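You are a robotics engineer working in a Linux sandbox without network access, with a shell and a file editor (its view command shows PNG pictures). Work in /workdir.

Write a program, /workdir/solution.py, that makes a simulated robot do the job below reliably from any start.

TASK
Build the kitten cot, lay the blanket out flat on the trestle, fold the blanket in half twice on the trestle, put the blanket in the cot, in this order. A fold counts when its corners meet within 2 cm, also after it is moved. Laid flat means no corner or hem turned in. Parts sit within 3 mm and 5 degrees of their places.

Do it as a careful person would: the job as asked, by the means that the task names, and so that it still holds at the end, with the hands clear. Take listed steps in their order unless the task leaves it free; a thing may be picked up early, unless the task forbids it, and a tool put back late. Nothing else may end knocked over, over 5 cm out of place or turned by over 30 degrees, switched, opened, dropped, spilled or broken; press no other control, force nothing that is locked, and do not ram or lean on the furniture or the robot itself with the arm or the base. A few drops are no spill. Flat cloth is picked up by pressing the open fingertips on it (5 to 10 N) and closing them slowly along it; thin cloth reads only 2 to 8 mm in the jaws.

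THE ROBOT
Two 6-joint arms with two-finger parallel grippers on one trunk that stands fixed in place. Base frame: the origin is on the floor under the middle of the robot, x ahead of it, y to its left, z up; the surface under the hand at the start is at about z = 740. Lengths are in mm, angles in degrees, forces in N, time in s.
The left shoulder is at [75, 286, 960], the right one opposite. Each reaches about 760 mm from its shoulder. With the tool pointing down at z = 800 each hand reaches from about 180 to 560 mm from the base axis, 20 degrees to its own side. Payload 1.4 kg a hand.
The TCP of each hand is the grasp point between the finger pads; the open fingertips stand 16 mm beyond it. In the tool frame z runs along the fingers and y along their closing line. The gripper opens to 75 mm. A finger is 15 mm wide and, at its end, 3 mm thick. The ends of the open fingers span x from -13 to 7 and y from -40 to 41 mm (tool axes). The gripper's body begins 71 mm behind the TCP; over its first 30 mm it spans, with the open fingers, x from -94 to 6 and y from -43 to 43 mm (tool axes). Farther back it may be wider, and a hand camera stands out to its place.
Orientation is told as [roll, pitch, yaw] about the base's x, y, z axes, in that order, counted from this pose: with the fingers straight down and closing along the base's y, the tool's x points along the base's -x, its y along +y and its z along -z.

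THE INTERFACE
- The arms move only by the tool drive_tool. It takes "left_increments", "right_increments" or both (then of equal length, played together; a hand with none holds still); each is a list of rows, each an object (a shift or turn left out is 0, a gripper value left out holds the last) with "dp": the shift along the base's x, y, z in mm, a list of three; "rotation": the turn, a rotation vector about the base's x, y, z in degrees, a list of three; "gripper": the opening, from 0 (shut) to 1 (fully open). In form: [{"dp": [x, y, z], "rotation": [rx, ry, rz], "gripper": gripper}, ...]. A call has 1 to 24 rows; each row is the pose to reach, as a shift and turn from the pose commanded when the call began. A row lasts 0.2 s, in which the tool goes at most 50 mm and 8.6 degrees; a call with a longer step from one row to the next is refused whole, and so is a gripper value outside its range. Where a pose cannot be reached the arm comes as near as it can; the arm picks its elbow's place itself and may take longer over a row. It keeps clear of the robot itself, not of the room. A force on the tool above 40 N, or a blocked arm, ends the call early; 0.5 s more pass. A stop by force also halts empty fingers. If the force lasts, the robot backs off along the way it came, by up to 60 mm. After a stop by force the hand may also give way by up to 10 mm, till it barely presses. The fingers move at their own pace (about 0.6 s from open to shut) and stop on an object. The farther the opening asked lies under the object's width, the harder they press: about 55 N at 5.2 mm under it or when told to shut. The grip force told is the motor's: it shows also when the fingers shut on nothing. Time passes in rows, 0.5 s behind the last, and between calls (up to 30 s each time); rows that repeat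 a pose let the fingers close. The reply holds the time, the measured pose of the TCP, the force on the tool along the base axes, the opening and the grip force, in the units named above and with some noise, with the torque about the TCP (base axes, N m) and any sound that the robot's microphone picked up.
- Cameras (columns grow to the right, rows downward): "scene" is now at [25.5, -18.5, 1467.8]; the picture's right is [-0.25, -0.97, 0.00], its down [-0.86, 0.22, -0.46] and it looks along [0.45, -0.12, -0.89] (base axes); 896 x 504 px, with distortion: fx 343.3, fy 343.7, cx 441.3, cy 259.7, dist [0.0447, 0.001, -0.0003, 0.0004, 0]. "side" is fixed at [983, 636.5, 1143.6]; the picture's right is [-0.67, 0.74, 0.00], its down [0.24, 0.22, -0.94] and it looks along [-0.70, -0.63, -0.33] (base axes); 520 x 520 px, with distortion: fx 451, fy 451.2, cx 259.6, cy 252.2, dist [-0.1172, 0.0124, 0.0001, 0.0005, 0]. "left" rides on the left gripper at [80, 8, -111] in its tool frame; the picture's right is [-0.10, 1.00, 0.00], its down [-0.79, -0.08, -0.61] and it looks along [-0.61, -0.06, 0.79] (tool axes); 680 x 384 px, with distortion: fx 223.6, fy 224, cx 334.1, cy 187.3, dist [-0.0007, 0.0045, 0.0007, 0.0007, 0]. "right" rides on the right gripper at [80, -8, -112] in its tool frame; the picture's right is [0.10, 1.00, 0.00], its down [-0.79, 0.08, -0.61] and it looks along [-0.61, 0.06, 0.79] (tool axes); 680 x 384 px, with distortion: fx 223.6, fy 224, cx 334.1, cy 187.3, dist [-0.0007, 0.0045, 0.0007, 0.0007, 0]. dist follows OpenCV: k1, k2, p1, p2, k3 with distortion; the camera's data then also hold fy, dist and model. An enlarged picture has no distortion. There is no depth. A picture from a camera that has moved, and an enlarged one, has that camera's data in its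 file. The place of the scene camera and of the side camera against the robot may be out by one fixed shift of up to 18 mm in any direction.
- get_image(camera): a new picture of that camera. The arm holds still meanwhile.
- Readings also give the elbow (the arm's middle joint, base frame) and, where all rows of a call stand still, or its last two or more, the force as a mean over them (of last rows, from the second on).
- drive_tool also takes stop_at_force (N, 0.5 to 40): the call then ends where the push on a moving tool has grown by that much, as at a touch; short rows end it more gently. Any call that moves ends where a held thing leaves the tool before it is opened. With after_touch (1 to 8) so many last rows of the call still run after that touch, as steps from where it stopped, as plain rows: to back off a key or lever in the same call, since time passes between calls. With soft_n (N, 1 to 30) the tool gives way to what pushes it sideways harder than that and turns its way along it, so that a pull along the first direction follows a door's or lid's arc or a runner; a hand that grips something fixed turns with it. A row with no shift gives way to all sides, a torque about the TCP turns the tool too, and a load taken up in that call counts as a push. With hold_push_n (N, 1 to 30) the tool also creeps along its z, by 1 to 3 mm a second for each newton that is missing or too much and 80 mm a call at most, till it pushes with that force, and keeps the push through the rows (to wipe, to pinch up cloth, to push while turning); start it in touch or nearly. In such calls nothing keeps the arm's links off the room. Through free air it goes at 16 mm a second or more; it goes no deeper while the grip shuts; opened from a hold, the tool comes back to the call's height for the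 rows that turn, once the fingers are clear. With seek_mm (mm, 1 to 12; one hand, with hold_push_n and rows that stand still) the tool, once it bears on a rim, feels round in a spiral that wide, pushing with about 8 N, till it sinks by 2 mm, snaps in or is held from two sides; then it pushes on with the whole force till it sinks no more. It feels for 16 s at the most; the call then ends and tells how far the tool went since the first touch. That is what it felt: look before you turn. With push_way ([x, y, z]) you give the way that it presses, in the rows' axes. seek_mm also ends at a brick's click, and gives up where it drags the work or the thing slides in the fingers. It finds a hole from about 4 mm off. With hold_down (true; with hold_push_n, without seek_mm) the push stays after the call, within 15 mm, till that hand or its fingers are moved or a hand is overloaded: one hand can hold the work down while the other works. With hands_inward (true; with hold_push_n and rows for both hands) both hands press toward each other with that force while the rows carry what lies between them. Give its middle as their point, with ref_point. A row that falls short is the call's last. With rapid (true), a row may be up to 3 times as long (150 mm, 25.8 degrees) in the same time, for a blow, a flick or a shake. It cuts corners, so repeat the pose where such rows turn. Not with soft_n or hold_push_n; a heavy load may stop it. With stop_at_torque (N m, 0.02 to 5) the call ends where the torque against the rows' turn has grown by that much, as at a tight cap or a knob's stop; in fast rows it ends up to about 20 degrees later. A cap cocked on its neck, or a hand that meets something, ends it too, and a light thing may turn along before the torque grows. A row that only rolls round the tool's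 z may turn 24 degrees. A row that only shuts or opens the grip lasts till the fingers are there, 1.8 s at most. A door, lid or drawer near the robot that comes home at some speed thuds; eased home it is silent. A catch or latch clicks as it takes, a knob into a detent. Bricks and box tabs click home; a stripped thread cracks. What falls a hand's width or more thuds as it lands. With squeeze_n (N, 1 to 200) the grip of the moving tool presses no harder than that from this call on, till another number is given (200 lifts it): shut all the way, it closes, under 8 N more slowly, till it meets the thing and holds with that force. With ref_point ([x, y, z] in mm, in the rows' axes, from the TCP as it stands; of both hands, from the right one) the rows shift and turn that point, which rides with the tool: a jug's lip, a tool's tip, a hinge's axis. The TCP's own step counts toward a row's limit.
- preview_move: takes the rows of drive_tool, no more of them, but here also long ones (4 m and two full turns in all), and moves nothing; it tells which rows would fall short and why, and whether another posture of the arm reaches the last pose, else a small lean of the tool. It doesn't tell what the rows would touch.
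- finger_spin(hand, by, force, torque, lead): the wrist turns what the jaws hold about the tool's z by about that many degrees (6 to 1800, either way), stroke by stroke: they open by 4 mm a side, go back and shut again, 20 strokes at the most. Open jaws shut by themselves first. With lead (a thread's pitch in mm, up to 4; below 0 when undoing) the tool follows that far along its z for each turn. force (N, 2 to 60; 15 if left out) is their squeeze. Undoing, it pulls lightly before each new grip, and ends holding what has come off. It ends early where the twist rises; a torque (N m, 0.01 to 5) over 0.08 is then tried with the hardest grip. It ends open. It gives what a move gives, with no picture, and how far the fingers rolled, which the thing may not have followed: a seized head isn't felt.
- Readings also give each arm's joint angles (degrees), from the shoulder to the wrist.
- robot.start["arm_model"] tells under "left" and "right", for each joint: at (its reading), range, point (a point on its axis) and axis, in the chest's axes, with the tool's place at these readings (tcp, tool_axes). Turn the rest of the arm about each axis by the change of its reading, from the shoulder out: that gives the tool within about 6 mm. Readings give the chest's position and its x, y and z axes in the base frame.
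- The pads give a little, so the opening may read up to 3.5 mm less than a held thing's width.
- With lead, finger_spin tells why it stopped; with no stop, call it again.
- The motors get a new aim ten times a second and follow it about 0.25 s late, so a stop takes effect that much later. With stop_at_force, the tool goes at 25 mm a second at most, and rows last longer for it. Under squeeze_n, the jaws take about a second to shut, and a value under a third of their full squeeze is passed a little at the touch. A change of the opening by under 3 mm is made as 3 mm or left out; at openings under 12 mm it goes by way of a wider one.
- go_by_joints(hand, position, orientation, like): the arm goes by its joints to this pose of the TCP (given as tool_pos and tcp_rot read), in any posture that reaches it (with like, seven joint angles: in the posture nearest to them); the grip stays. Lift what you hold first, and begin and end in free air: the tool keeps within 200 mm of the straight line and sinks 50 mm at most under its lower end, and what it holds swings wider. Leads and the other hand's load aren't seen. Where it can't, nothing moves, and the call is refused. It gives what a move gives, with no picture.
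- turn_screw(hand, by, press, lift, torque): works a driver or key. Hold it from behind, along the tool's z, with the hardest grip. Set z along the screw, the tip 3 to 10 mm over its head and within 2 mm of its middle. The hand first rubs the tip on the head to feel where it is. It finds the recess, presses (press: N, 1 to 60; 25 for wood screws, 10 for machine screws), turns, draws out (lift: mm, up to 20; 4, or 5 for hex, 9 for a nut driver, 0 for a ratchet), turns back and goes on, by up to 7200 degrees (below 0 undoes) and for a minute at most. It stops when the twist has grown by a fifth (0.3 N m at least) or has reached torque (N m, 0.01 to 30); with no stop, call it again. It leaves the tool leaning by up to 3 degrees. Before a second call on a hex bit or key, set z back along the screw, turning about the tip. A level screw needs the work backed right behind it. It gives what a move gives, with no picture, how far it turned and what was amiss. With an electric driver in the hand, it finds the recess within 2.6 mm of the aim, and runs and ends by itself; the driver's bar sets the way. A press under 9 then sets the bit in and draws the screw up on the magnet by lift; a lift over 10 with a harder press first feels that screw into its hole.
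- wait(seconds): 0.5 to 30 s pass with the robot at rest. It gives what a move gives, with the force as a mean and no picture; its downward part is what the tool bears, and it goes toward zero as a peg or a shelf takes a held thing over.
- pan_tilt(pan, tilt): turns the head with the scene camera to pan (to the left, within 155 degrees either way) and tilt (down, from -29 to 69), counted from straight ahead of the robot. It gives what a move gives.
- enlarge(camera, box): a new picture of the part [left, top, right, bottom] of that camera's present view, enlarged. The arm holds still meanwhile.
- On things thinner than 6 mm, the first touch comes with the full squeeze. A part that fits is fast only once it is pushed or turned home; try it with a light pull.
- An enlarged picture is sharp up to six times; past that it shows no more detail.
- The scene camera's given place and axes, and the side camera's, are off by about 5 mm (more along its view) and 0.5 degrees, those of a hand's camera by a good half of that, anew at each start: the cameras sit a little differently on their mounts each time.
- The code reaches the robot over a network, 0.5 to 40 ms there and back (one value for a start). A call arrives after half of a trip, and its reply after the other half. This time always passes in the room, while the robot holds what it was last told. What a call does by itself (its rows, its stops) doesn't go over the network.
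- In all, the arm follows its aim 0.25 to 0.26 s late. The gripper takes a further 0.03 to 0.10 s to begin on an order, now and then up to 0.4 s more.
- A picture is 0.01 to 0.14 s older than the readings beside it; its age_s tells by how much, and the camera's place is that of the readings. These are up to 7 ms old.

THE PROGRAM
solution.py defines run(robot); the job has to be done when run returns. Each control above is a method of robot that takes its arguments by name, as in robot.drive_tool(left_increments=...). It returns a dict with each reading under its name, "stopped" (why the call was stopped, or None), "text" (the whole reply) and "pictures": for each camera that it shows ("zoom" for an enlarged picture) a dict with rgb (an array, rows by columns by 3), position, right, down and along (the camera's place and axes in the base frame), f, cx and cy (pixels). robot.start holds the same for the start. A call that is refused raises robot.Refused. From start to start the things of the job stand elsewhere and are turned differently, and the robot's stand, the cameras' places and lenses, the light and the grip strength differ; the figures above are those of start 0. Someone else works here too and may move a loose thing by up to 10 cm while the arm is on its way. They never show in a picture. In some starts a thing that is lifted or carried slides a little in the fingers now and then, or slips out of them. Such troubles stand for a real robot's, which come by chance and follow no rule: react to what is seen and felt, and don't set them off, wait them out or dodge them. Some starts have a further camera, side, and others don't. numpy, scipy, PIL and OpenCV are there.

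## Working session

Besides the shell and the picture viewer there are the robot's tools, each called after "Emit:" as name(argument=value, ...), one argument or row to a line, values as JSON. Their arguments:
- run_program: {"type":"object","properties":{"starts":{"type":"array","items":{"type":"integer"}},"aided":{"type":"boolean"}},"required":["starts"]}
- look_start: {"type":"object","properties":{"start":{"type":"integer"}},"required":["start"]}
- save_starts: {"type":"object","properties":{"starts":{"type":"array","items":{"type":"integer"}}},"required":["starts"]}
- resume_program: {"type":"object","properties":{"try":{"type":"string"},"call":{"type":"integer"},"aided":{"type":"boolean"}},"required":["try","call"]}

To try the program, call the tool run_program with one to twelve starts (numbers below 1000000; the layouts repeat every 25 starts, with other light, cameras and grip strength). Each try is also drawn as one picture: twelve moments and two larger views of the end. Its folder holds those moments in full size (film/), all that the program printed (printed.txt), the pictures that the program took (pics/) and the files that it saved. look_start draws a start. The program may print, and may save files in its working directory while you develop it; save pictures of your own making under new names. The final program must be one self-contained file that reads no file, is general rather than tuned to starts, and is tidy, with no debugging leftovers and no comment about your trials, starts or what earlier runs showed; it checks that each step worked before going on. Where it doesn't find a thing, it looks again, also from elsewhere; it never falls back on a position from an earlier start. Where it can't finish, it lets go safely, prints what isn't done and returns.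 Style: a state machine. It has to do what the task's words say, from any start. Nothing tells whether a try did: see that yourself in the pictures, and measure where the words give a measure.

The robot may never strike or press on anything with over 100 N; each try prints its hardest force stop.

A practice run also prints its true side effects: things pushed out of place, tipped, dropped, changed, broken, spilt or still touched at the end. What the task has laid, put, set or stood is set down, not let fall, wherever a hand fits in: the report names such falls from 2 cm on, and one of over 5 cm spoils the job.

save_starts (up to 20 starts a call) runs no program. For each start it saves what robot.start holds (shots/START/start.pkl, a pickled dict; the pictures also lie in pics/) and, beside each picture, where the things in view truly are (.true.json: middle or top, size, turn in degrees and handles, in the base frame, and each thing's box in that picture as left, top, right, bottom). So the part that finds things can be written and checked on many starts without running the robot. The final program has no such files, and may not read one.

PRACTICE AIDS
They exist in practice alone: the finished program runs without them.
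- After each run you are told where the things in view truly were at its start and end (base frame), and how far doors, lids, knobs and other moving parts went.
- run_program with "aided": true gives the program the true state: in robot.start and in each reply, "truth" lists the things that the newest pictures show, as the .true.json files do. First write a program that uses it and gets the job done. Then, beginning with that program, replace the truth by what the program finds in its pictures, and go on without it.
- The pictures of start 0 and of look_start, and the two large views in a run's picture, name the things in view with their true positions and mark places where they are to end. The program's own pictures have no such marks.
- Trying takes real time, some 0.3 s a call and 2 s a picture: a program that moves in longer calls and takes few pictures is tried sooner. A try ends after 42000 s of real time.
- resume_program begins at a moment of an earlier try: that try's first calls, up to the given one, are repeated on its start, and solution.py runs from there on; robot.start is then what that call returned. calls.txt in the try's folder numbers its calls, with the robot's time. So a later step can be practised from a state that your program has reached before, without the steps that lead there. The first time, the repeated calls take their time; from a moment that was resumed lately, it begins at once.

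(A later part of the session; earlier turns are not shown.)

```bash
cd /workdir && cat src/a_base.py src/d_rig.py
```

```text
"""Builds the kitten cot, spreads the blanket, folds it twice and lays it in the cot."""
import contextlib
import itertools
import re

import cv2
import numpy as np
from scipy import ndimage, optimize
from scipy.spatial.transform import Rotation

HANDS = ("left", "right")
SIDE = {"left": 1.0, "right": -1.0}
OTHER = {"left": "right", "right": "left"}
EX, EY, EZ = np.eye(3)
TABLE_Z = 740.0


# ---------------------------------------------------------------- geometry

def unit(v):
    v = np.asarray(v, float)
    return v / np.maximum(np.linalg.norm(v, axis=-1, keepdims=True), 1e-12)


def norm(v):
    return np.linalg.norm(v, axis=-1)


def turn(axis, degrees=1.0):
    return Rotation.from_rotvec(np.radians(degrees) * np.asarray(axis, float)).as_matrix()


def turn_vector(rotation):
    return np.degrees(Rotation.from_matrix(rotation).as_rotvec())


def frame(rotation=np.eye(3), origin=(0, 0, 0)):
    pose = np.zeros(np.broadcast_shapes(np.shape(rotation)[:-2], np.shape(origin)[:-1]) + (4, 4))
    pose[..., :3, :3], pose[..., :3, 3], pose[..., 3, 3] = rotation, origin, 1.0
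    return pose


def shift(x, y=None, z=None):
    return frame(origin=x if y is None else (x, y, z))


def inverse(pose):
    return frame(pose[:3, :3].T, -pose[:3, :3].T @ pose[:3, 3])


def apply(pose, points):
    """Carries points by one pose, or by each pose of a stack."""
    origin = pose[:3, 3] if pose.ndim == 2 else pose[..., None, :3, 3]
    return np.asarray(points, float) @ np.swapaxes(pose[..., :3, :3], -1, -2) + origin


def blend(a, b, share):
    rotation = turn(turn_vector(b[:3, :3] @ a[:3, :3].T), share) @ a[:3, :3]
    return frame(rotation, a[:3, 3] + share * (b[:3, 3] - a[:3, 3]))


def apart(a, b):
    """Distance (mm) and angle (degrees) between two poses."""
    return norm(a[:3, 3] - b[:3, 3]), norm(turn_vector(a[:3, :3] @ b[:3, :3].T))


def heading(v):
    return np.degrees(np.arctan2(v[1], v[0]))


def toward(degrees):
    return np.array([np.cos(np.radians(degrees)), np.sin(np.radians(degrees)), 0.0])


def wrap(degrees):
    return (degrees + 180.0) % 360.0 - 180.0


def at_height(point, z):
    return np.array([point[0], point[1], z], float)


# ---------------------------------------------------------------- arm kinematics

DOWN = np.diag([-1.0, 1.0, -1.0])
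ARM_BASE = {hand: np.array([60.0, 300.0 * SIDE[hand], 960.0]) for hand in HANDS}
SHOULDER, UPPER_ARM, FOREARM, WRIST = 20.0, 264.0, np.hypot(245.0, 60.0), 74.0
FOREARM_KINK = np.degrees(np.arctan2(60.0, 245.0))
WRIST_TO_TCP, TIP = np.array([44.0, 0.0, 166.3]), np.array([0.0, 0.0, 15.5])
JOINT_RANGE = {
    "left": np.array([[-173, 148], [-88, 118], [2, 175], [-88, 88], [-88, 88], [-118, 118.0]]),
    "right": np.array([[-148, 173], [-88, 118], [2, 175], [-88, 88], [-88, 88], [-118, 118.0]]),
}
MOTOR_RANGE = {hand: limits + [(1, -1), (1, -1), (18, -1), (1, -1), (1, -1), (1, -1)]
               for hand, limits in JOINT_RANGE.items()}
MOST_BIAS = np.array([3.0, 4.0, 4.0, 9.0, 9.0, 12.0])


def about(axis, angles):
    """Rotations about one of the three axes, for an array of angles in radians."""
    i, j = (axis + 1) % 3, (axis + 2) % 3
    matrices = np.zeros(np.shape(angles) + (3, 3))
    matrices[..., axis, axis] = 1.0
    matrices[..., i, i] = matrices[..., j, j] = np.cos(angles)
    matrices[..., j, i], matrices[..., i, j] = np.sin(angles), -np.sin(angles)
    return matrices


def arm_points(hand, joints):
    """Shoulder, elbow and the two wrist joints, and the tool's pose, for one posture or many."""
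    swing, shoulder, elbow, wrist, bend, roll = np.moveaxis(np.radians(joints), -1, 0)
    plane = about(2, swing)
    points = [ARM_BASE[hand] + SHOULDER * plane[..., 0]]
    for length, angle in ((UPPER_ARM, shoulder), (FOREARM, shoulder + elbow - np.radians(FOREARM_KINK)),
                          (WRIST, shoulder + elbow + wrist)):
        points.append(points[-1] + length * (plane @ about(1, angle))[..., 2])
    rotation = plane @ about(1, shoulder + elbow + wrist - np.pi) @ about(0, bend) @ about(2, roll) @ DOWN
    return np.stack(points, -2), frame(rotation, points[-1] + rotation @ WRIST_TO_TCP)


def tool_pose(hand, joints):
    return arm_points(hand, joints)[1]


def tip(poses):
    return poses[..., :3, 3] + poses[..., :3, :3] @ TIP


def solve_arm(hand, poses):
    """Joint angles for one tool pose or many, and the slack (degrees) to the nearest limit."""
    rotation = poses[..., :3, :3]
    x, y, z = np.moveaxis(poses[..., :3, 3] - rotation @ WRIST_TO_TCP - ARM_BASE[hand], -1, 0)
    swing = np.arctan2(y, x)
    c, s = np.cos(swing)[..., None], np.sin(swing)[..., None]
    m = rotation @ DOWN
    ahead, across = c * m[..., 0, :] + s * m[..., 1, :], c * m[..., 1, :] - s * m[..., 0, :]
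    pitch = np.arctan2(ahead[..., 2], m[..., 2, 2])
    bend = -np.arcsin(np.clip(across[..., 2], -1, 1))
    roll = np.arctan2(across[..., 0], across[..., 1])
    out, up = np.hypot(x, y) - SHOULDER + WRIST * np.sin(pitch), z + WRIST * np.cos(pitch)
    span = np.hypot(out, up)
    knee = np.arccos(np.clip((span ** 2 - UPPER_ARM ** 2 - FOREARM ** 2) / (2 * UPPER_ARM * FOREARM), -1, 1))
    shoulder = np.arctan2(out, up) - np.arctan2(FOREARM * np.sin(knee), UPPER_ARM + FOREARM * np.cos(knee))
    elbow = knee + np.radians(FOREARM_KINK)
    joints = np.degrees(np.stack([swing, shoulder, elbow, pitch + np.pi - shoulder - elbow, bend, roll], -1))
    limits = JOINT_RANGE[hand]
    slack = np.minimum(joints - limits[:, 0], limits[:, 1] - joints).min(-1)
    return joints, np.minimum(slack, (UPPER_ARM + FOREARM - span) / 2.0)


# ---------------------------------------------------------------- pictures

class Picture:
    """A picture with its camera: maps between pixels and the base frame."""

    def __init__(self, data, gains=(1.0, 1.0, 1.0), correction=np.eye(4)):
        self.rgb = np.asarray(data["rgb"], np.float32) * np.float32(gains)
        axes = Rotation.from_matrix(np.array([data["right"], data["down"], data["along"]]).T)
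        self.pose = correction @ frame(axes.as_matrix(), data["position"])
        self.focal = np.array([data["f"], data.get("fy", data["f"])], float)
        self.middle = np.array([data["cx"], data["cy"]], float)
        self.lens = np.array(data.get("dist", np.zeros(5)), float)
        self.size = np.array(self.rgb.shape[1::-1])
        self.hidden = np.zeros(self.rgb.shape[:2], bool)

    @property
    def eye(self):
        return self.pose[:3, 3]

    def _distort(self, p):
        k1, k2, p1, p2, k3 = self.lens
        x, y = p[..., 0], p[..., 1]
        r2 = x * x + y * y
        gain = 1 + r2 * (k1 + r2 * (k2 + r2 * k3))
        return np.stack([x * gain + 2 * p1 * x * y + p2 * (r2 + 2 * x * x),
                         y * gain + 2 * p2 * x * y + p1 * (r2 + 2 * y * y)], -1)

    def pixels(self, points):
        local = (np.asarray(points, float) - self.eye) @ self.pose[:3, :3]
        flat = local[..., :2] / np.maximum(local[..., 2], 0.2 * norm(local[..., :2]) + 1e-6)[..., None]
        return (self._distort(flat) if self.lens.any() else flat) * self.focal + self.middle

    def rays(self, pixels):
        seen = flat = (np.asarray(pixels, float) - self.middle) / self.focal
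        for _ in range(8 if self.lens.any() else 0):
            flat = flat + 0.9 * (seen - self._distort(flat))
        return unit(np.concatenate([flat, np.ones(flat.shape[:-1] + (1,))], -1) @ self.pose[:3, :3].T)

    def on_level(self, pixels, z):
        rays = self.rays(pixels)
        return self.eye + rays * ((z - self.eye[2]) / np.minimum(rays[..., 2], -1e-3))[..., None]

    def shows(self, pixels, margin=0):
        return np.all((pixels >= margin) & (pixels <= self.size - 1 - margin), -1)


def sample(image, pixels):
    """Values of an image at fractional pixels of any shape; zero outside."""
    flat = np.asarray(pixels, np.float32).reshape(-1, 2)
    count = len(flat)
    flat = np.concatenate([flat, np.zeros((1024 - count % 1024, 2), np.float32)]).reshape(-1, 1024, 2)
    values = cv2.remap(image, flat, None, cv2.INTER_LINEAR)
    return values.reshape((-1,) + image.shape[2:])[:count].reshape(np.shape(pixels)[:-1] + image.shape[2:])


# ---------------------------------------------------------------- the robot

class Trouble(Exception):
    """A step did not work out."""


class Stopped(Trouble):
    """The robot ended a move early."""


class Calibration:
    """How an arm's readings differ from where it is: a shift, and a zero and a gain for each joint."""

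    SPREAD = np.r_[12, 12, 6, 0.5, 0.5, 0.5, 3, 3, 3, np.full(6, 0.008)]
    MIDDLE = np.array([0, 30, 90, 40, 0, 0])

    def __init__(self, hand, values=np.zeros(15)):
        self.hand, self.values = hand, values

    def _error(self, joints):
        return self.values[3:9] + self.values[9:] * (joints - self.MIDDLE)

    def joints(self, told):
        joints = solve_arm(self.hand, shift(self.values[:3]) @ told)[0]
        return joints + self._error(joints)

    def told(self, joints):
        return shift(-self.values[:3]) @ tool_pose(self.hand, joints - self._error(joints))


class Rig:
    """Moves the arms to absolute poses and takes pictures, both corrected by what it has measured."""

    ROW_MM, ROW_DEGREES, ROWS = 46.0, 7.8, 24
    STIFFNESS = np.array([80.0, 80.0, 80.0, 10.0, 10.0, 10.0]) * 1000

    def __init__(self, robot):
        self.robot = robot
        self.reading = robot.start
        self.calibration = {hand: Calibration(hand) for hand in HANDS}
        self.bias = unbiased(HANDS)
        self.command = {hand: self.told(hand) for hand in HANDS}
        self.sent, self.goal, self.queue = dict(self.command), dict(self.command), []
        self.opening = {hand: self.gap(hand) for hand in HANDS}
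        self.load = {hand: () for hand in HANDS}
        self.gains, self.correction = np.ones(3), np.eye(4)
        self.view = Picture(robot.start["pictures"]["scene"])
        self.hand_views = {hand: Picture(robot.start["pictures"][hand], correction=inverse(self.told(hand)))
                           for hand in HANDS}

    def told(self, hand):
        rotation = Rotation.from_euler("xyz", self.reading[hand + "_tcp_rot"], True).as_matrix()
        return frame(rotation @ DOWN, self.reading[hand + "_tool_pos"])

    def solve(self, hand, poses):
        joints, slack = solve_arm(hand, poses)
        return joints, np.minimum(slack, solve_arm(hand, self.calibration[hand].told(joints))[1])

    def joints(self, hand):
        return self.calibration[hand].joints(self.told(hand))

    def pose(self, hand):
        return tool_pose(hand, self.joints(hand))

    def gap(self, hand):
        return self.reading[hand + "_finger_gap"]

    def posture(self, hand):
        return solve_arm(hand, self.goal[hand])[0]

    def balls(self, hand):
        return arm_balls(hand, self.posture(hand), self.opening[hand], self.load[hand])

    def lean(self, hand, force):
        """The bias with which the soft joints push with a force at the fingertips."""
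        tips = tip(tool_pose(hand, self.posture(hand) + np.r_[np.zeros((1, 6)), 0.1 * np.eye(6)]))
        return self.bias[hand] + np.degrees((tips[1:] - tips[0]) / np.radians(0.1) @ force / self.STIFFNESS)

    def play(self, paths, grips=None, pace=1.0, bias=None, rows=1, more=False, **options):
        """Plays joint paths of equal length together, easing in and out.

        grips gives a hand's opening, or its openings spread over the move; bias the joint angles
        by which the command is to lie past the path's end. With more, the move goes out with the next one.
        """
        bias = {hand: (bias or {}).get(hand, self.bias[hand]) for hand in paths}
        motor, effort = {}, 1e-6
        for hand, path in paths.items():
            aims = solve_arm(hand, self.calibration[hand].told(path))[0]
            first = solve_arm(hand, self.command[hand])[0] - aims[0]
            motor[hand] = np.clip(aims + np.linspace(first, bias[hand], len(path)), *MOTOR_RANGE[hand].T)
            poses = tool_pose(hand, motor[hand])
            turns = Rotation.from_matrix(poses[1:, :3, :3] @ poses[:-1, :3, :3].swapaxes(1, 2)).magnitude()
            effort = np.maximum.reduce([effort + 0 * turns, np.degrees(turns) / self.ROW_DEGREES,
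                                        norm(np.diff(poses[:, :3, 3], axis=0)) / self.ROW_MM / pace,
                                        np.abs(np.diff(motor[hand], axis=0)).max(1) / 12.0])
        spent = np.r_[0, np.cumsum(effort)]
        rows = max(rows, int(np.ceil(spent[-1] + min(2.0, 1.5 * np.sqrt(spent[-1])))))
        speeds = np.minimum(np.minimum(np.arange(1, rows + 1), np.arange(rows, 0, -1)), 3)
        while spent[-1] * speeds.max() / speeds.sum() > 1:
            speeds = np.insert(speeds, len(speeds) // 2, speeds.max())
        marks = spent[-1] * np.cumsum(speeds) / speeds.sum()
        rows = [{} for _ in marks]
        for hand, path in paths.items():
            track = tool_pose(hand, np.stack([np.interp(marks, spent, q) for q in motor[hand].T], 1))
            grip = np.ravel((grips or {}).get(hand, self.opening[hand]))
            openings = np.interp(np.linspace(0, 1, len(marks) + 1)[1:], np.linspace(0, 1, len(grip)), grip)
            for row, pose, opening in zip(rows, track, openings):
                row[hand] = pose, opening
            self.command[hand], self.opening[hand] = rows[-1][hand]
            self.goal[hand], self.bias[hand] = tool_pose(hand, path[-1]), bias[hand]
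        self.queue += rows
        while self.queue and not more:
            self._send(options)

    def _send(self, options):
        rows, self.queue = self.queue[:self.ROWS], self.queue[self.ROWS:]
        hands = [hand for hand in HANDS if any(hand in row for row in rows)]
        increments = {}
        for hand in hands:
            start, step = self.sent[hand], {"dp": [0, 0, 0]}
            for row in rows:
                if hand in row:
                    pose, opening = row[hand]
                    step = {"dp": (pose[:3, 3] - start[:3, 3]).round(3).tolist(),
                            "rotation": turn_vector(pose[:3, :3] @ start[:3, :3].T).round(3).tolist(),
                            "gripper": float(np.clip(opening / 75.0, 0, 1))}
                    self.sent[hand] = pose
                increments.setdefault(hand + "_increments", []).append(step)
        self.reading = self.robot.drive_tool(**increments, **options)
        stop = self.reading["stopped"]
        short = "out of reach" in self.reading["text"] and re.search(r"\b%d\b" % len(rows), self.reading["text"].split("can:")[1].split("(")[0])
        if stop or short:
            self.queue = []
            for hand in HANDS:
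                self.stand(hand)
            raise Stopped(stop or "a pose was out of reach")

    def stand(self, hand):
        """Commands a hand to where it is, so that its command is known again after a stop."""
        pose, reading = self.told(hand), self.reading
        with contextlib.suppress(self.robot.Refused):
            self.reading = self.robot.go_by_joints(hand=hand, position=reading[hand + "_tool_pos"],
                                                   orientation=reading[hand + "_tcp_rot"], like=reading[hand + "_joint angles"])
        trace("stand", hand, self.reading is not reading, apart(pose, self.told(hand)))
        self.sent[hand] = self.command[hand] = pose
        self.goal[hand], self.bias[hand] = tool_pose(hand, self.calibration[hand].joints(pose)), np.zeros(6)
        self.opening[hand] = self.gap(hand) * (self.reading[hand + "_grasp_force"] < 10)

    def move(self, goals, grips=None, **options):
        """Moves hands in straight lines, each to a pose or through equally many poses."""
        self.play({hand: solve_arm(hand, dense([self.goal[hand], *np.reshape(goal, (-1, 4, 4))]))[0]
                   for hand, goal in goals.items()}, grips, **options)

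    def stay(self, hands, grips=None, **options):
        self.move({hand: self.goal[hand] for hand in hands}, grips, **options)

    def sag(self, hands, share=1.0):
        """The bias that takes out what leaves the hands off their goals."""
        return {hand: np.clip(self.bias[hand] + share * (self.posture(hand) - self.joints(hand)),
                              -MOST_BIAS, MOST_BIAS) for hand in hands}

    def settle(self, hands, tolerance=2.0, rounds=3):
        probes = np.array([(0, 0, 16), (60, 0, 0), (0, 60, 0)])
        for _ in range(rounds):
            off = [hand for hand in hands
                   if norm(apply(self.goal[hand], probes) - apply(self.pose(hand), probes)).max() > tolerance]
            if off:
                self.stay(off, bias=self.sag(off))

    def detours(self, hand, start, end):
        """Pairs of postures to pass on the way: the straight way first, then ever wider ones."""
        rng, thirds, ends = np.random.default_rng(0), np.linspace(start, end, 4)[1:3], tool_pose(hand, np.array([start, end]))
        yield thirds
        for attempt in range(1, 300):
            lift = np.array([0, -1, -0.3, 0, 0, 0]) * min(attempt, 4) * 6
            stray = (rng.normal(size=6) + 0.5 * rng.normal(size=(2, 6))) * min(max(attempt - 4, 0) ** 0.7 * 2, 40)
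            stops = np.clip(thirds + lift + stray, *(MOTOR_RANGE[hand] + (6, -6)).T)
            yield stops
            aside = shift(rng.normal((0, 0, 40), min(30 + 2 * attempt, 110), (2, 3)))
            joints, slack = self.solve(hand, aside @ ends @ shift(-50 * EZ))
            yield np.where(slack[:, None] > 5, joints, stops)

    def route(self, hand, end, boxes, opening, margin):
        """A clear joint path to a posture; None if there is none."""
        start, other = self.posture(hand), self.balls(OTHER[hand])

        def room(path):
            balls = arm_balls(hand, path, opening, self.load[hand])
            return np.minimum(clearance(balls, boxes), between(balls, other))

        shares = np.linspace(0, 1, 49)
        ends = np.minimum(room(np.array([start, end])) - 2, margin)
        needed = np.interp(shares, [0, 0.25, 0.75, 1], [ends[0], margin, margin, ends[1]])
        if between(arm_balls(hand, end, opening), other) < -15:
            return None
        for stops in self.detours(hand, start, end):
            path = np.stack([np.interp(shares, np.linspace(0, 1, 4), q) for q in np.r_[[start], stops, [end]].T], 1)
            wrists = arm_points(hand, path)[0][:, 3] - ARM_BASE[hand]
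            ahead = wrists[:, 0] * np.cos(np.radians(path[:, 0])) + wrists[:, 1] * np.sin(np.radians(path[:, 0]))
            if ahead.min() > min(80, ahead[0] - 1, ahead[-1] - 1) and (room(path) >= needed).all():
                return path
        return None if margin < 15 else self.route(hand, end, boxes, opening, margin / 2)

    def travel(self, goals, boxes, grips=None, **options):
        """Takes hands through free air to poses, together where their ways are clear of each other."""
        openings = {**self.opening, **(grips or {})}
        paths = {hand: self.route(hand, solve_arm(hand, pose)[0], boxes, openings[hand], 26) for hand, pose in goals.items()}
        paths = {hand: path for hand, path in paths.items() if path is not None}
        if not paths:
            raise Trouble("no clear way for the arm")
        if len(paths) == 2:
            gaps = between(*(arm_balls(hand, paths[hand], 75, self.load[hand]) for hand in HANDS))
            if gaps.min() < min(15, gaps[0] - 2, gaps[-1] - 2):
                paths.popitem()
        self.play(paths, grips, bias=unbiased(hand for hand in paths if not len(self.load[hand])), **options)
        if len(paths) < len(goals):
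            self.travel({hand: pose for hand, pose in goals.items() if hand not in paths}, boxes, grips, **options)

    def look(self):
        self.view = Picture(self.robot.get_image(camera="scene")["pictures"]["scene"], self.gains, self.correction)
        return self.view

    def close_up(self, points, margin=4, camera="scene"):
        view, gains, correction = self.view, self.gains, self.correction
        if camera in HANDS:
            view, gains, correction = self.hand_views[camera], 1.0, self.pose(camera) @ inverse(self.told(camera))
            points = apply(inverse(self.pose(camera)), points)
        pixels = view.pixels(points)
        low = np.clip(pixels.min(0) - margin, 0, view.size - 20)
        high = np.clip(pixels.max(0) + margin, low + 20, view.size)
        reply = self.robot.enlarge(camera=camera, box=[int(v) for v in np.r_[low, high]])
        return Picture(reply["pictures"]["zoom"], gains, correction)


def unbiased(hands):
    return {hand: np.zeros(6) for hand in hands}


def dense(poses, steps=8):
    """Tool poses between the given ones, with the fingertips going in straight lines."""
    ends = np.asarray(poses) @ shift(TIP)
    between_them = [blend(a, b, (i + 1) / steps) for a, b in zip(ends, ends[1:]) for i in range(steps)]
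    return np.array([ends[0]] + between_them) @ shift(-TIP)
```

```bash
cd /workdir && cat src/e_survey.py
```

```text
# ---------------------------------------------------------------- finding the things

HAND_MARKS = np.array([(0, 38, 0), (0, -38, 0), (86, 0, -120)], float)
STANDING = ((0.01, 0.01, 5), (20, 20, 0.05))
RESTS = [np.array(q, float) for q in ((135, 35, 55, 80, 0, 0), (-15, 5, 80, 75, 0, 0), (100, -12, 95, 80, 0, 0))]


def rest_pose(hand, which=0):
    return tool_pose(hand, RESTS[which] * (SIDE[hand], 1, 1, 1, 1, 1))


def colour_masks(picture):
    red, blue = tints(picture.rgb)
    light = cv2.GaussianBlur(picture.rgb[..., 1], (0, 0), 0.8)
    green = (red < -0.11) & (blue > -0.42) & (blue < -0.04)
    level = np.median(light[green]) if green.any() else 100.0
    return {"green": green, "lawn": (red < 0) & (blue < -0.45),
            "wood": (red > 0.13) & (red < 0.5) & (blue < -0.3),
            "cloth": (red > 0.17) & (blue > -0.14) & (red + blue > 0.17),
            "white": (np.abs(red - 0.02) < 0.11) & (blue > -0.26) & (light > min(1.05 * level, 150))}


def largest(mask, share=1.0):
    """The largest patch of a mask, with those that have a given share of its size."""
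    labels = ndimage.label(mask)[0]
    sizes = np.bincount(labels.ravel(), mask.ravel())
    return (sizes >= max(share * sizes.max(), 1))[labels]


def opened(mask, size):
    return cv2.morphologyEx(mask.view(np.uint8), cv2.MORPH_OPEN, np.ones((size, size), np.uint8)).view(bool)


class Outline:
    """The blanket's silhouette, laid onto the trestle: points 2 mm apart, counter-clockwise."""

    def __init__(self, picture, on_table, needed=True, level=TABLE_Z + 4):
        self.picture, self.points = picture, np.zeros((0, 3))
        mask = opened(colour_masks(picture)["cloth"], 3).view(np.uint8)
        mask = cv2.morphologyEx(mask, cv2.MORPH_CLOSE, np.ones((3, 3), np.uint8))
        rims = [picture.on_level(rim[:, 0], level) for rim in
                cv2.findContours(mask, cv2.RETR_EXTERNAL, cv2.CHAIN_APPROX_NONE)[0] if len(rim) > 60]
        rims = [rim for rim in rims if on_table(rim).mean() > 0.5 and abs(enclosed(rim)) > 8000]
        if rims:
            rim = max(rims, key=lambda rim: abs(enclosed(rim)))
            rim = ndimage.gaussian_filter1d(rim if enclosed(rim) > 0 else rim[::-1], 1.5, axis=0, mode="wrap")
            rim = np.r_[rim, rim[:1]]
            run = np.r_[0, np.cumsum(norm(np.diff(rim, axis=0)))]
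            self.points = np.stack([np.interp(np.arange(0, run[-1] - 1, 2.0), run, c) for c in rim.T], 1)
            self.area = enclosed(self.points)
        elif needed:
            raise Trouble("the blanket is not in sight")

    def tips(self):
        """The points where the outline sticks out, the most corner-like first."""
        points, tips = self.points, []
        bend = turning(points, 12)
        for index in np.flatnonzero((bend == ndimage.maximum_filter1d(bend, 21, mode="wrap")) & (bend > 35)):
            near = (index + np.arange(-4, 5)) % len(points)
            tips.append(Tip(points, near[np.argmax(turning(points, 4)[near])]))
        return sorted(tips, key=lambda tip: -tip.score)


class Tip:
    """A point of an outline, with the two edges that meet there and how much it looks like a true corner."""

    def __init__(self, points, index):
        self.index, self.point = index, points[index]
        arms = [points[(index + way * np.arange(2, 16)) % len(points)] for way in (1, -1)]
        self.edges = unit([arm[-4:].mean(0) - arm[:4].mean(0) for arm in arms])
        self.inward = heading(self.edges.sum(0))
        self.angle = np.degrees(np.arccos(self.edges[0] @ self.edges[1]))
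        self.bow = max(np.abs(np.cross(edge, arm - arm.mean(0))[:, 2]).max() for edge, arm in zip(self.edges, arms))
        self.score = np.exp(-((self.angle - 88) / 22) ** 2 - (self.bow / 1.5) ** 2)


def turning(points, span):
    """By how many degrees a closed line turns left over a span of points on either side."""
    before, after = points - np.roll(points, span, 0), np.roll(points, -span, 0) - points
    return np.degrees(np.arctan2(np.cross(before, after)[:, 2], (before * after).sum(1)))


def enclosed(points):
    return np.cross(points, np.roll(points, -1, 0))[:, 2].sum() / 2


class Scene:
    """Where the things of the job are, as far as they have been seen."""

    def __init__(self, rig):
        self.rig = rig
        self.table = self.table_size = self.cot = self.leaflet = self.rack = self.heap = None
        self.boards, self.seated, self.sightings = {}, [], {hand: [] for hand in HANDS}

    def boxes(self, *left_out):
        items = [(pose, np.concatenate(BOARDS[name])) for name, pose in self.boards.items() if name not in left_out]
        if self.cot is not None and "cot" not in left_out:
            items += [(self.cot, part) for part in COT_BOXES]
        if self.heap is not None and "blanket" not in left_out:
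            items.append(self.heap)
        if self.rack is not None and "rack" not in left_out:
            items.append((self.rack, RACK))
        if self.leaflet is not None and "leaflet" not in left_out:
            items.append((self.leaflet @ frame(turn(EX, -26.6)), block((-210, 210), (0, 110), (0, 297))))
        return BODY + Boxes(items + ([] if "table" in left_out else TABLE_TOP.items))

    def rest(self, hands=HANDS, which=0):
        self.rig.travel({hand: rest_pose(hand, which) for hand in hands}, self.boxes())

    def step_aside(self, hands, points):
        """Moves arms as little as it takes for the head camera to see the points."""
        rig, goals = self.rig, {}
        for hand in hands:
            if sight(rig.view.eye, points, rig.balls(hand)).min() > 12:
                continue
            now = rig.posture(hand)
            joints = np.array([(SIDE[hand] * swing, *bends, 0, np.clip(now[5] + SIDE[hand] * swing - now[0], -100, 100))
                               for swing in range(-40, 146, 5)
                               for bends in ((-12, 110, 70), (10, 95, 65), (35, 60, 70), (60, 30, 60))], float)
            balls = arm_balls(hand, joints)
            costs = (np.abs(joints - now).max(1) + 6 * np.maximum(15 - sight(rig.view.eye, points, balls).min(1), 0)
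                     + 1e3 * (np.minimum(clearance(balls, self.boxes()), between(balls, rig.balls(OTHER[hand]))) < 35))
            goals[hand] = tool_pose(hand, joints[np.argmin(costs)])
        if goals:
            rig.travel(goals, self.boxes())

    def make_way(self, hand, poses):
        """Takes the other arm out of the way of a hand that is to go to these poses."""
        rig = self.rig
        balls = arm_balls(hand, solve_arm(hand, np.asarray(poses))[0], load=rig.load[hand])
        for which in (2, 0):
            if between(balls, rig.balls(OTHER[hand])).min() < 80:
                self.rest([OTHER[hand]], which)

    def close_up(self, subject, points, camera="scene"):
        """A close-up of the cot or of a board, in which the robot and the other boards count as hidden."""
        rig = self.rig
        picture = rig.close_up(points, 8, camera)
        solids = [apply(pose, part * (1.02, 1.6, 1.03)) for name, pose in self.boards.items() if name != subject
                  for part in BOARDS[name]]
        for hand in HANDS:
            if subject == "cot" and len(rig.load[hand]):
                solids.append(apply(rig.pose(hand), rig.load[hand][:, None, :3] + block(*[(-8, 8)] * 3)).reshape(-1, 3))
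            picture.hidden |= shade(picture, arm_balls(hand, rig.joints(hand), rig.gap(hand)), 3 if hand == camera else 9)
        picture.hidden |= fill(picture, solids + ([] if camera in HANDS else [BEAM + 3 * EX]))
        return picture

    def view_from(self, hand, name, pose):
        """Views of a board over the cot by a hand's camera, whose place is taken from the cot."""
        solids = [apply(pose, part) for part in BOARDS[name]]
        picture = self.close_up(name, np.concatenate([apply(self.cot, COT_RIM), *solids]), hand)
        seen, support = fit_shape([(picture, wooden(picture), COT)], self.cot, (25, 8), (1, 6), solids, 1.0)
        trace("view", support, (inverse(self.cot) @ seen)[:3, 3], turn_vector((inverse(self.cot) @ seen)[:3, :3]))
        if support < 0.5:
            return []
        picture.pose = self.cot @ inverse(seen) @ picture.pose
        face = [part[part[:, 1] * apply(inverse(pose), picture.eye)[1] > 0] for part in BOARDS[name]]
        return [(picture, looks(picture), parts) for parts in (face, BOARDS[name])]

    def see_board(self, name, guess, loose, lookout=None):
        """The pose of a board near a guess, or None; a second view may come from the lookout hand."""
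        picture = self.close_up(name, apply(guess, np.concatenate(BOARDS[name])))
        picture.hidden |= fill(picture, [apply(pose, solid) for pose, solid in ((self.rack, RACK), (self.leaflet, LEAFLET[0]))
                                         if pose is not None])
        views = [(picture, colourless(picture), BOARDS[name])] + (self.view_from(lookout, name, guess) if lookout else [])
        sides = [apply(self.cot, part) for part in COT_BOXES[1:]]
        for picture, _, _ in views:
            picture.hidden |= fill(picture, [side for side in sides if apply(inverse(guess), side)[:, 2].max() > 0
                                             and guess[2, 3] < TABLE_Z + POST_TOP + 25])
        pose, support = fit_shape(views, guess, (24, 6), loose, swelling=1.0)
        trace("board", name, support, (inverse(guess) @ pose)[:3, 3], turn_vector((inverse(guess) @ pose)[:3, :3]), board=name, pose=inverse(self.cot) @ pose, show=(picture, BOARDS[name], pose))
        return pose if support > (0.7 if len(views) > 1 else 0.55) else None

    def balance_colours(self):
        """Scales the colours so that the robot's own grey beam has none."""
        view = self.rig.view
        pixels = view.pixels(block(np.linspace(60, 135, 12), np.linspace(-200, 200, 40), [900]))
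        colour = np.median(sample(cv2.blur(view.rgb, (5, 5)), pixels[view.shows(pixels, 3)]), 0)
        if np.isfinite(colour).all():
            self.rig.gains = self.rig.gains * np.clip(colour[1] / colour, 0.8, 1.25)

    def find_table(self, view):
        top = largest(opened(colour_masks(view)["green"], 5), 0.06)
        if top.sum() < 0.04 * top.size:
            return False
        rim = np.concatenate(cv2.findContours(top.view(np.uint8), cv2.RETR_EXTERNAL, cv2.CHAIN_APPROX_NONE)[0])
        centre, size, angle = cv2.minAreaRect(view.on_level(rim[:, 0], TABLE_Z)[:, :2].astype(np.float32))
        angle += 90 * (size[0] > size[1])
        angle += 180 * (toward(angle)[:2] @ centre < 0)
        self.table, self.table_size = frame(turn(EZ, angle), at_height(centre, TABLE_Z)), np.sort(size)
        return True

    def face_table(self):
        """Turns the head to the trestle, where it then stays."""
        rig = self.rig
        for pan in (None, 0, 50, -50):
            if pan is not None:
                rig.reading = rig.robot.pan_tilt(pan=pan, tilt=55)
            if self.find_table(rig.look()):
                ahead = unit(at_height(self.table[:3, 3], 0)) + self.table[:3, 0]
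                rig.reading = rig.robot.pan_tilt(pan=float(heading(ahead)) - 4, tilt=55)
                if self.find_table(rig.look()):
                    return
        raise Trouble("the trestle is not in sight")

    def places(self, step, inset):
        x, y = self.table_size / 2 - inset
        return apply(self.table, block(np.arange(-x, x, step), np.arange(-y, y, step), [0]))

    def evidence(self, colour, hidden=()):
        """+1 where the head camera shows a colour, -1 where it shows another, 0 where it can't tell."""
        view = self.rig.view
        masks = colour_masks(view)
        against = np.any([mask for name, mask in masks.items() if name not in (colour, "wood")], 0)
        unseen = fill(view, [BEAM, *hidden])
        for hand in HANDS:
            unseen |= shade(view, self.rig.balls(hand), 6)
            shoulder, elbow = arm_points(hand, self.rig.joints(hand))[0][:2]
            unseen |= shade(view, (np.linspace(shoulder, elbow, 8), np.full(8, 40)))
        return (masks[colour].astype(np.float32) - against) * ~unseen

    def find_cot(self):
        """Measures the cot where it was last seen, or else searches the trestle for it."""
        for guess in (self.cot, None):
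            if guess is None:
                guess, _ = search_shape(self.rig.look(), COT, self.evidence("wood"), self.places(30, 120),
                                        np.arange(0, 180, 10))
                old = self.table[:3, 0] if self.cot is None else self.cot[:3, 1]
                guess = guess @ frame(turn(EZ, 180 * (guess[:3, 1] @ old < 0)))
            picture = self.close_up("cot", apply(guess, np.concatenate(COT)))
            guess, support = fit_shape([(picture, wooden(picture), COT)], guess, (30, 10),
                                       (2, 20) if self.cot is None else STANDING)
            trace("cot", guess[:3, 3], heading(guess[:3, 0]), support)
            if support > 0.5:
                self.cot = guess
                self.boards.update({name: guess @ SEATS[name] for name in self.seated})
                return
        raise Trouble("the cot is not in sight")

    def level_camera(self):
        """Corrects the head camera so that the cot stands level on the trestle."""
        rig = self.rig
        change = shift(rig.view.eye) @ frame(turn(np.degrees(np.cross(self.cot[:3, 2], EZ)))) @ shift(-rig.view.eye)
        change = shift(0, 0, TABLE_Z - (change @ self.cot)[2, 3]) @ change
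        rig.correction, rig.view.pose, self.cot = (change @ pose for pose in (rig.correction, rig.view.pose, self.cot))

    def find_leaflet(self):
        view = self.rig.view
        yaws = heading(self.table[:3, 0]) - 90 + np.arange(-48, 49, 8)
        pose, score = search_shape(view, LEAFLET, self.evidence("white"), self.places(25, 130), yaws)
        if score > 0.4:
            pose, support = fit_shape([(view, colourless(view), LEAFLET)], pose, (40, 12), STANDING)
            trace("leaflet", pose[:3, 3], heading(pose[:3, 0]), score, support)
            self.leaflet = pose

    def find_rack(self, names):
        """Finds the rack by the boards that still stand in it."""
        parts = [apply(RACK_SLOT[name], part) for name in names for part in BOARDS[name]]
        hidden = [] if self.leaflet is None else [apply(self.leaflet, LEAFLET[0] * (1.04, 1.1, 1.03) + (0, -8, 0))]
        hidden += [apply(pose, part) for name, pose in self.boards.items() if name not in names for part in BOARDS[name]]
        view = self.rig.view
        evidence = self.evidence("white", hidden)
        evidence *= fill(view, [apply(self.table, block(*[(-s / 2 + 8, s / 2 - 8) for s in self.table_size], [0]))])
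        places = self.places(14, 60)
        near = cv2.dilate(opened(evidence > 0, 2).view(np.uint8), np.ones((31, 31), np.uint8))
        places = places[sample(near, view.pixels(places + 50 * EZ)) > 0]
        if not len(places):
            return False
        pose, score = search_shape(view, parts, evidence, places, np.arange(0, 360, 6))
        picture = self.rig.close_up(apply(pose, np.concatenate(parts)), 8)
        pose, support = fit_shape([(picture, colourless(picture), parts)], pose, (14, 5), ((0.2, 0.2, 4), (15, 15, 1)))
        trace("rack", pose[:3, 3], heading(pose[:3, 0]), score, support)
        if support > 0.55:
            self.rack = pose
            self.boards.update({name: pose @ RACK_SLOT[name] for name in names})
        return support > 0.55

    def seek_rack(self, names):
        for which in range(len(RESTS)):
            if which:
                self.rest(which=which)
                self.rig.look()
            if self.find_rack(names):
                return
        raise Trouble("the boards are not in sight")

    def see_hand(self, hand, reach):
        """The pose of a hand as the head camera sees it, or None."""
        rig = self.rig
        pose = rig.pose(hand)
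        parts, rest = gripper_shape(hand, rig.gap(hand))
        picture = rig.close_up(apply(pose, np.concatenate(parts)), 16)
        pose, support = fit_shape([(picture, dark_grey(picture), parts)], pose, (reach,), (3, 8),
                                  [apply(pose, part) for part in rest])
        pose, support = fit_shape([(picture, dark_grey(picture), parts)], pose, (reach / 2, 5), (3, 8),
                                  [apply(pose, part) for part in rest])
        trace("hand", hand, pose[:3, 3] - rig.pose(hand)[:3, 3], support)
        return pose if support > 0.65 else None

    def showing_postures(self, hand, count):
        """Varied postures over the work in which the head camera sees the fingers and the hand's camera."""
        rig, eye, rng = self.rig, self.rig.view.eye, np.random.default_rng(count)
        spots = apply(self.table, rng.uniform((-330, -480, 60), (60, 420, 230), (40000, 3)))
        turns = Rotation.from_euler("xyz", rng.uniform(-1, 1, (len(spots), 3)) * (50, 60, 130), True).as_matrix()
        poses = frame(turns @ DOWN, spots)
        joints, slack = rig.solve(hand, poses)
        joints, poses = joints[slack > 12], poses[slack > 12]
        marks = apply(poses, HAND_MARKS)
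        behind = eye + (marks - eye) * (eye[2] - TABLE_Z) / (eye[2] - marks[..., 2:])
        facing = np.einsum("nij,ni->nj", poses[:, :3, :3], unit(eye - poses[:, :3, 3]))
        centres, radii = arm_balls(hand, joints, fingers=False)
        joints = joints[self.on_table(behind, 40).all(1)
                        & ((behind[..., 0] > 240) | (np.abs(behind[..., 1]) > 620)).all(1)
                        & (facing[:, 2] > -0.75) & (np.abs(facing[:, 1]) < 0.75)
                        & (sight(eye, behind, (centres[:, :-2], radii[:-2])).min(1) > 22)
                        & (sight(eye, behind, rig.balls(OTHER[hand])).min(1) > 30)
                        & (clearance(arm_balls(hand, joints), self.boxes()) > 40)]
        spread = np.c_[joints[:, 3:] * (1, 1, 0.5), tool_pose(hand, joints)[:, :3, 3] / 3]
        chosen = [np.argmin(norm(spread - spread.mean(0)))]
        while len(chosen) < count:
            nearest = np.min([norm(spread - spread[i]) for i in chosen], 0)
            chosen.append(np.argsort(nearest)[int(0.97 * len(nearest))])
        trace("postures", hand, len(joints))
        tour = [rig.joints(hand)]
        while chosen:
            tour.append(joints[chosen.pop(int(np.argmin(np.abs(joints[chosen] - tour[-1]).max(1))))])
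        return tour[1:]

    def check_hand(self, hand, reach=14):
        """Adds a sighting of a hand, if there is one to be had, and refits its arm's calibration."""
        rig, seen = self.rig, self.see_hand(hand, reach)
        if seen is None:
            return
        marks = apply(seen, HAND_MARKS)
        self.sightings[hand].append((rig.told(hand), marks))
        told, marks = map(np.array, zip(*self.sightings[hand]))
        rays = unit(marks - rig.view.eye)

        def misses(values):
            error = apply(tool_pose(hand, Calibration(hand, values).joints(told)), HAND_MARKS) - marks - 3.0 * rays
            error -= 0.7 * rays * (error * rays).sum(-1, keepdims=True)
            return np.r_[np.ravel(error / (1 + (error / 3) ** 2) ** 0.25) / 1.5, values / Calibration.SPREAD]

        fit = optimize.least_squares(misses, rig.calibration[hand].values, x_scale=Calibration.SPREAD)
        trace("calibration", hand, len(told), fit.x[:9], fit.cost)
        aim = rig.calibration[hand].told(rig.posture(hand))
        rig.calibration[hand] = Calibration(hand, fit.x)
        rig.goal[hand] = tool_pose(hand, rig.calibration[hand].joints(aim))

    def calibrate(self):
        """Shows each hand to the head camera in several postures."""
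        rig = self.rig
        for hand in HANDS:
            for count in (7, 10):
                if len(self.sightings[hand]) < 5:
                    for posture in self.showing_postures(hand, count):
                        rig.travel({hand: tool_pose(hand, posture)}, self.boxes(), {hand: 75}, more=True)
                        rig.stay([hand])
                        self.check_hand(hand, 40 if len(self.sightings[hand]) < 3 else 20)
            if len(self.sightings[hand]) < 4:
                raise Trouble("the %s hand was not seen well enough" % hand)
            self.rest([hand], 2)

    def find_blanket(self):
        """The blanket's outline, from a close-up of where it was or else from a search of the trestle."""
        rig = self.rig
        for search in (self.heap is None, True):
            if search:
                around = Outline(rig.look(), self.on_table).points
            else:
                around = apply(self.heap[0], self.heap[1] * (1, 1, 0))
            picture = rig.close_up(around, 14)
            outline = Outline(picture, self.on_table, search)
            if len(outline.points) and picture.shows(picture.pixels(outline.points), 3).all():
                break
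        self.expect_blanket(outline.points)
        return outline

    def expect_blanket(self, points):
        centre, size, angle = cv2.minAreaRect(np.asarray(points)[:, :2].astype(np.float32))
        self.heap = (frame(turn(EZ, angle), at_height(centre, TABLE_Z)),
                     block(*[(-s / 2, s / 2) for s in size], (0, 75)))

    def on_table(self, points, inset=0.0):
        return (np.abs(apply(inverse(self.table), points)[..., :2]) < self.table_size / 2 - inset).all(-1)

    def survey(self):
        self.balance_colours()
        self.rest()
        self.face_table()
        self.find_cot()
        self.level_camera()
        self.find_table(self.rig.view)
        self.find_leaflet()
        self.find_blanket()
        self.seek_rack(list(BOARDS))
        self.rest(which=2)
        self.calibrate()
```

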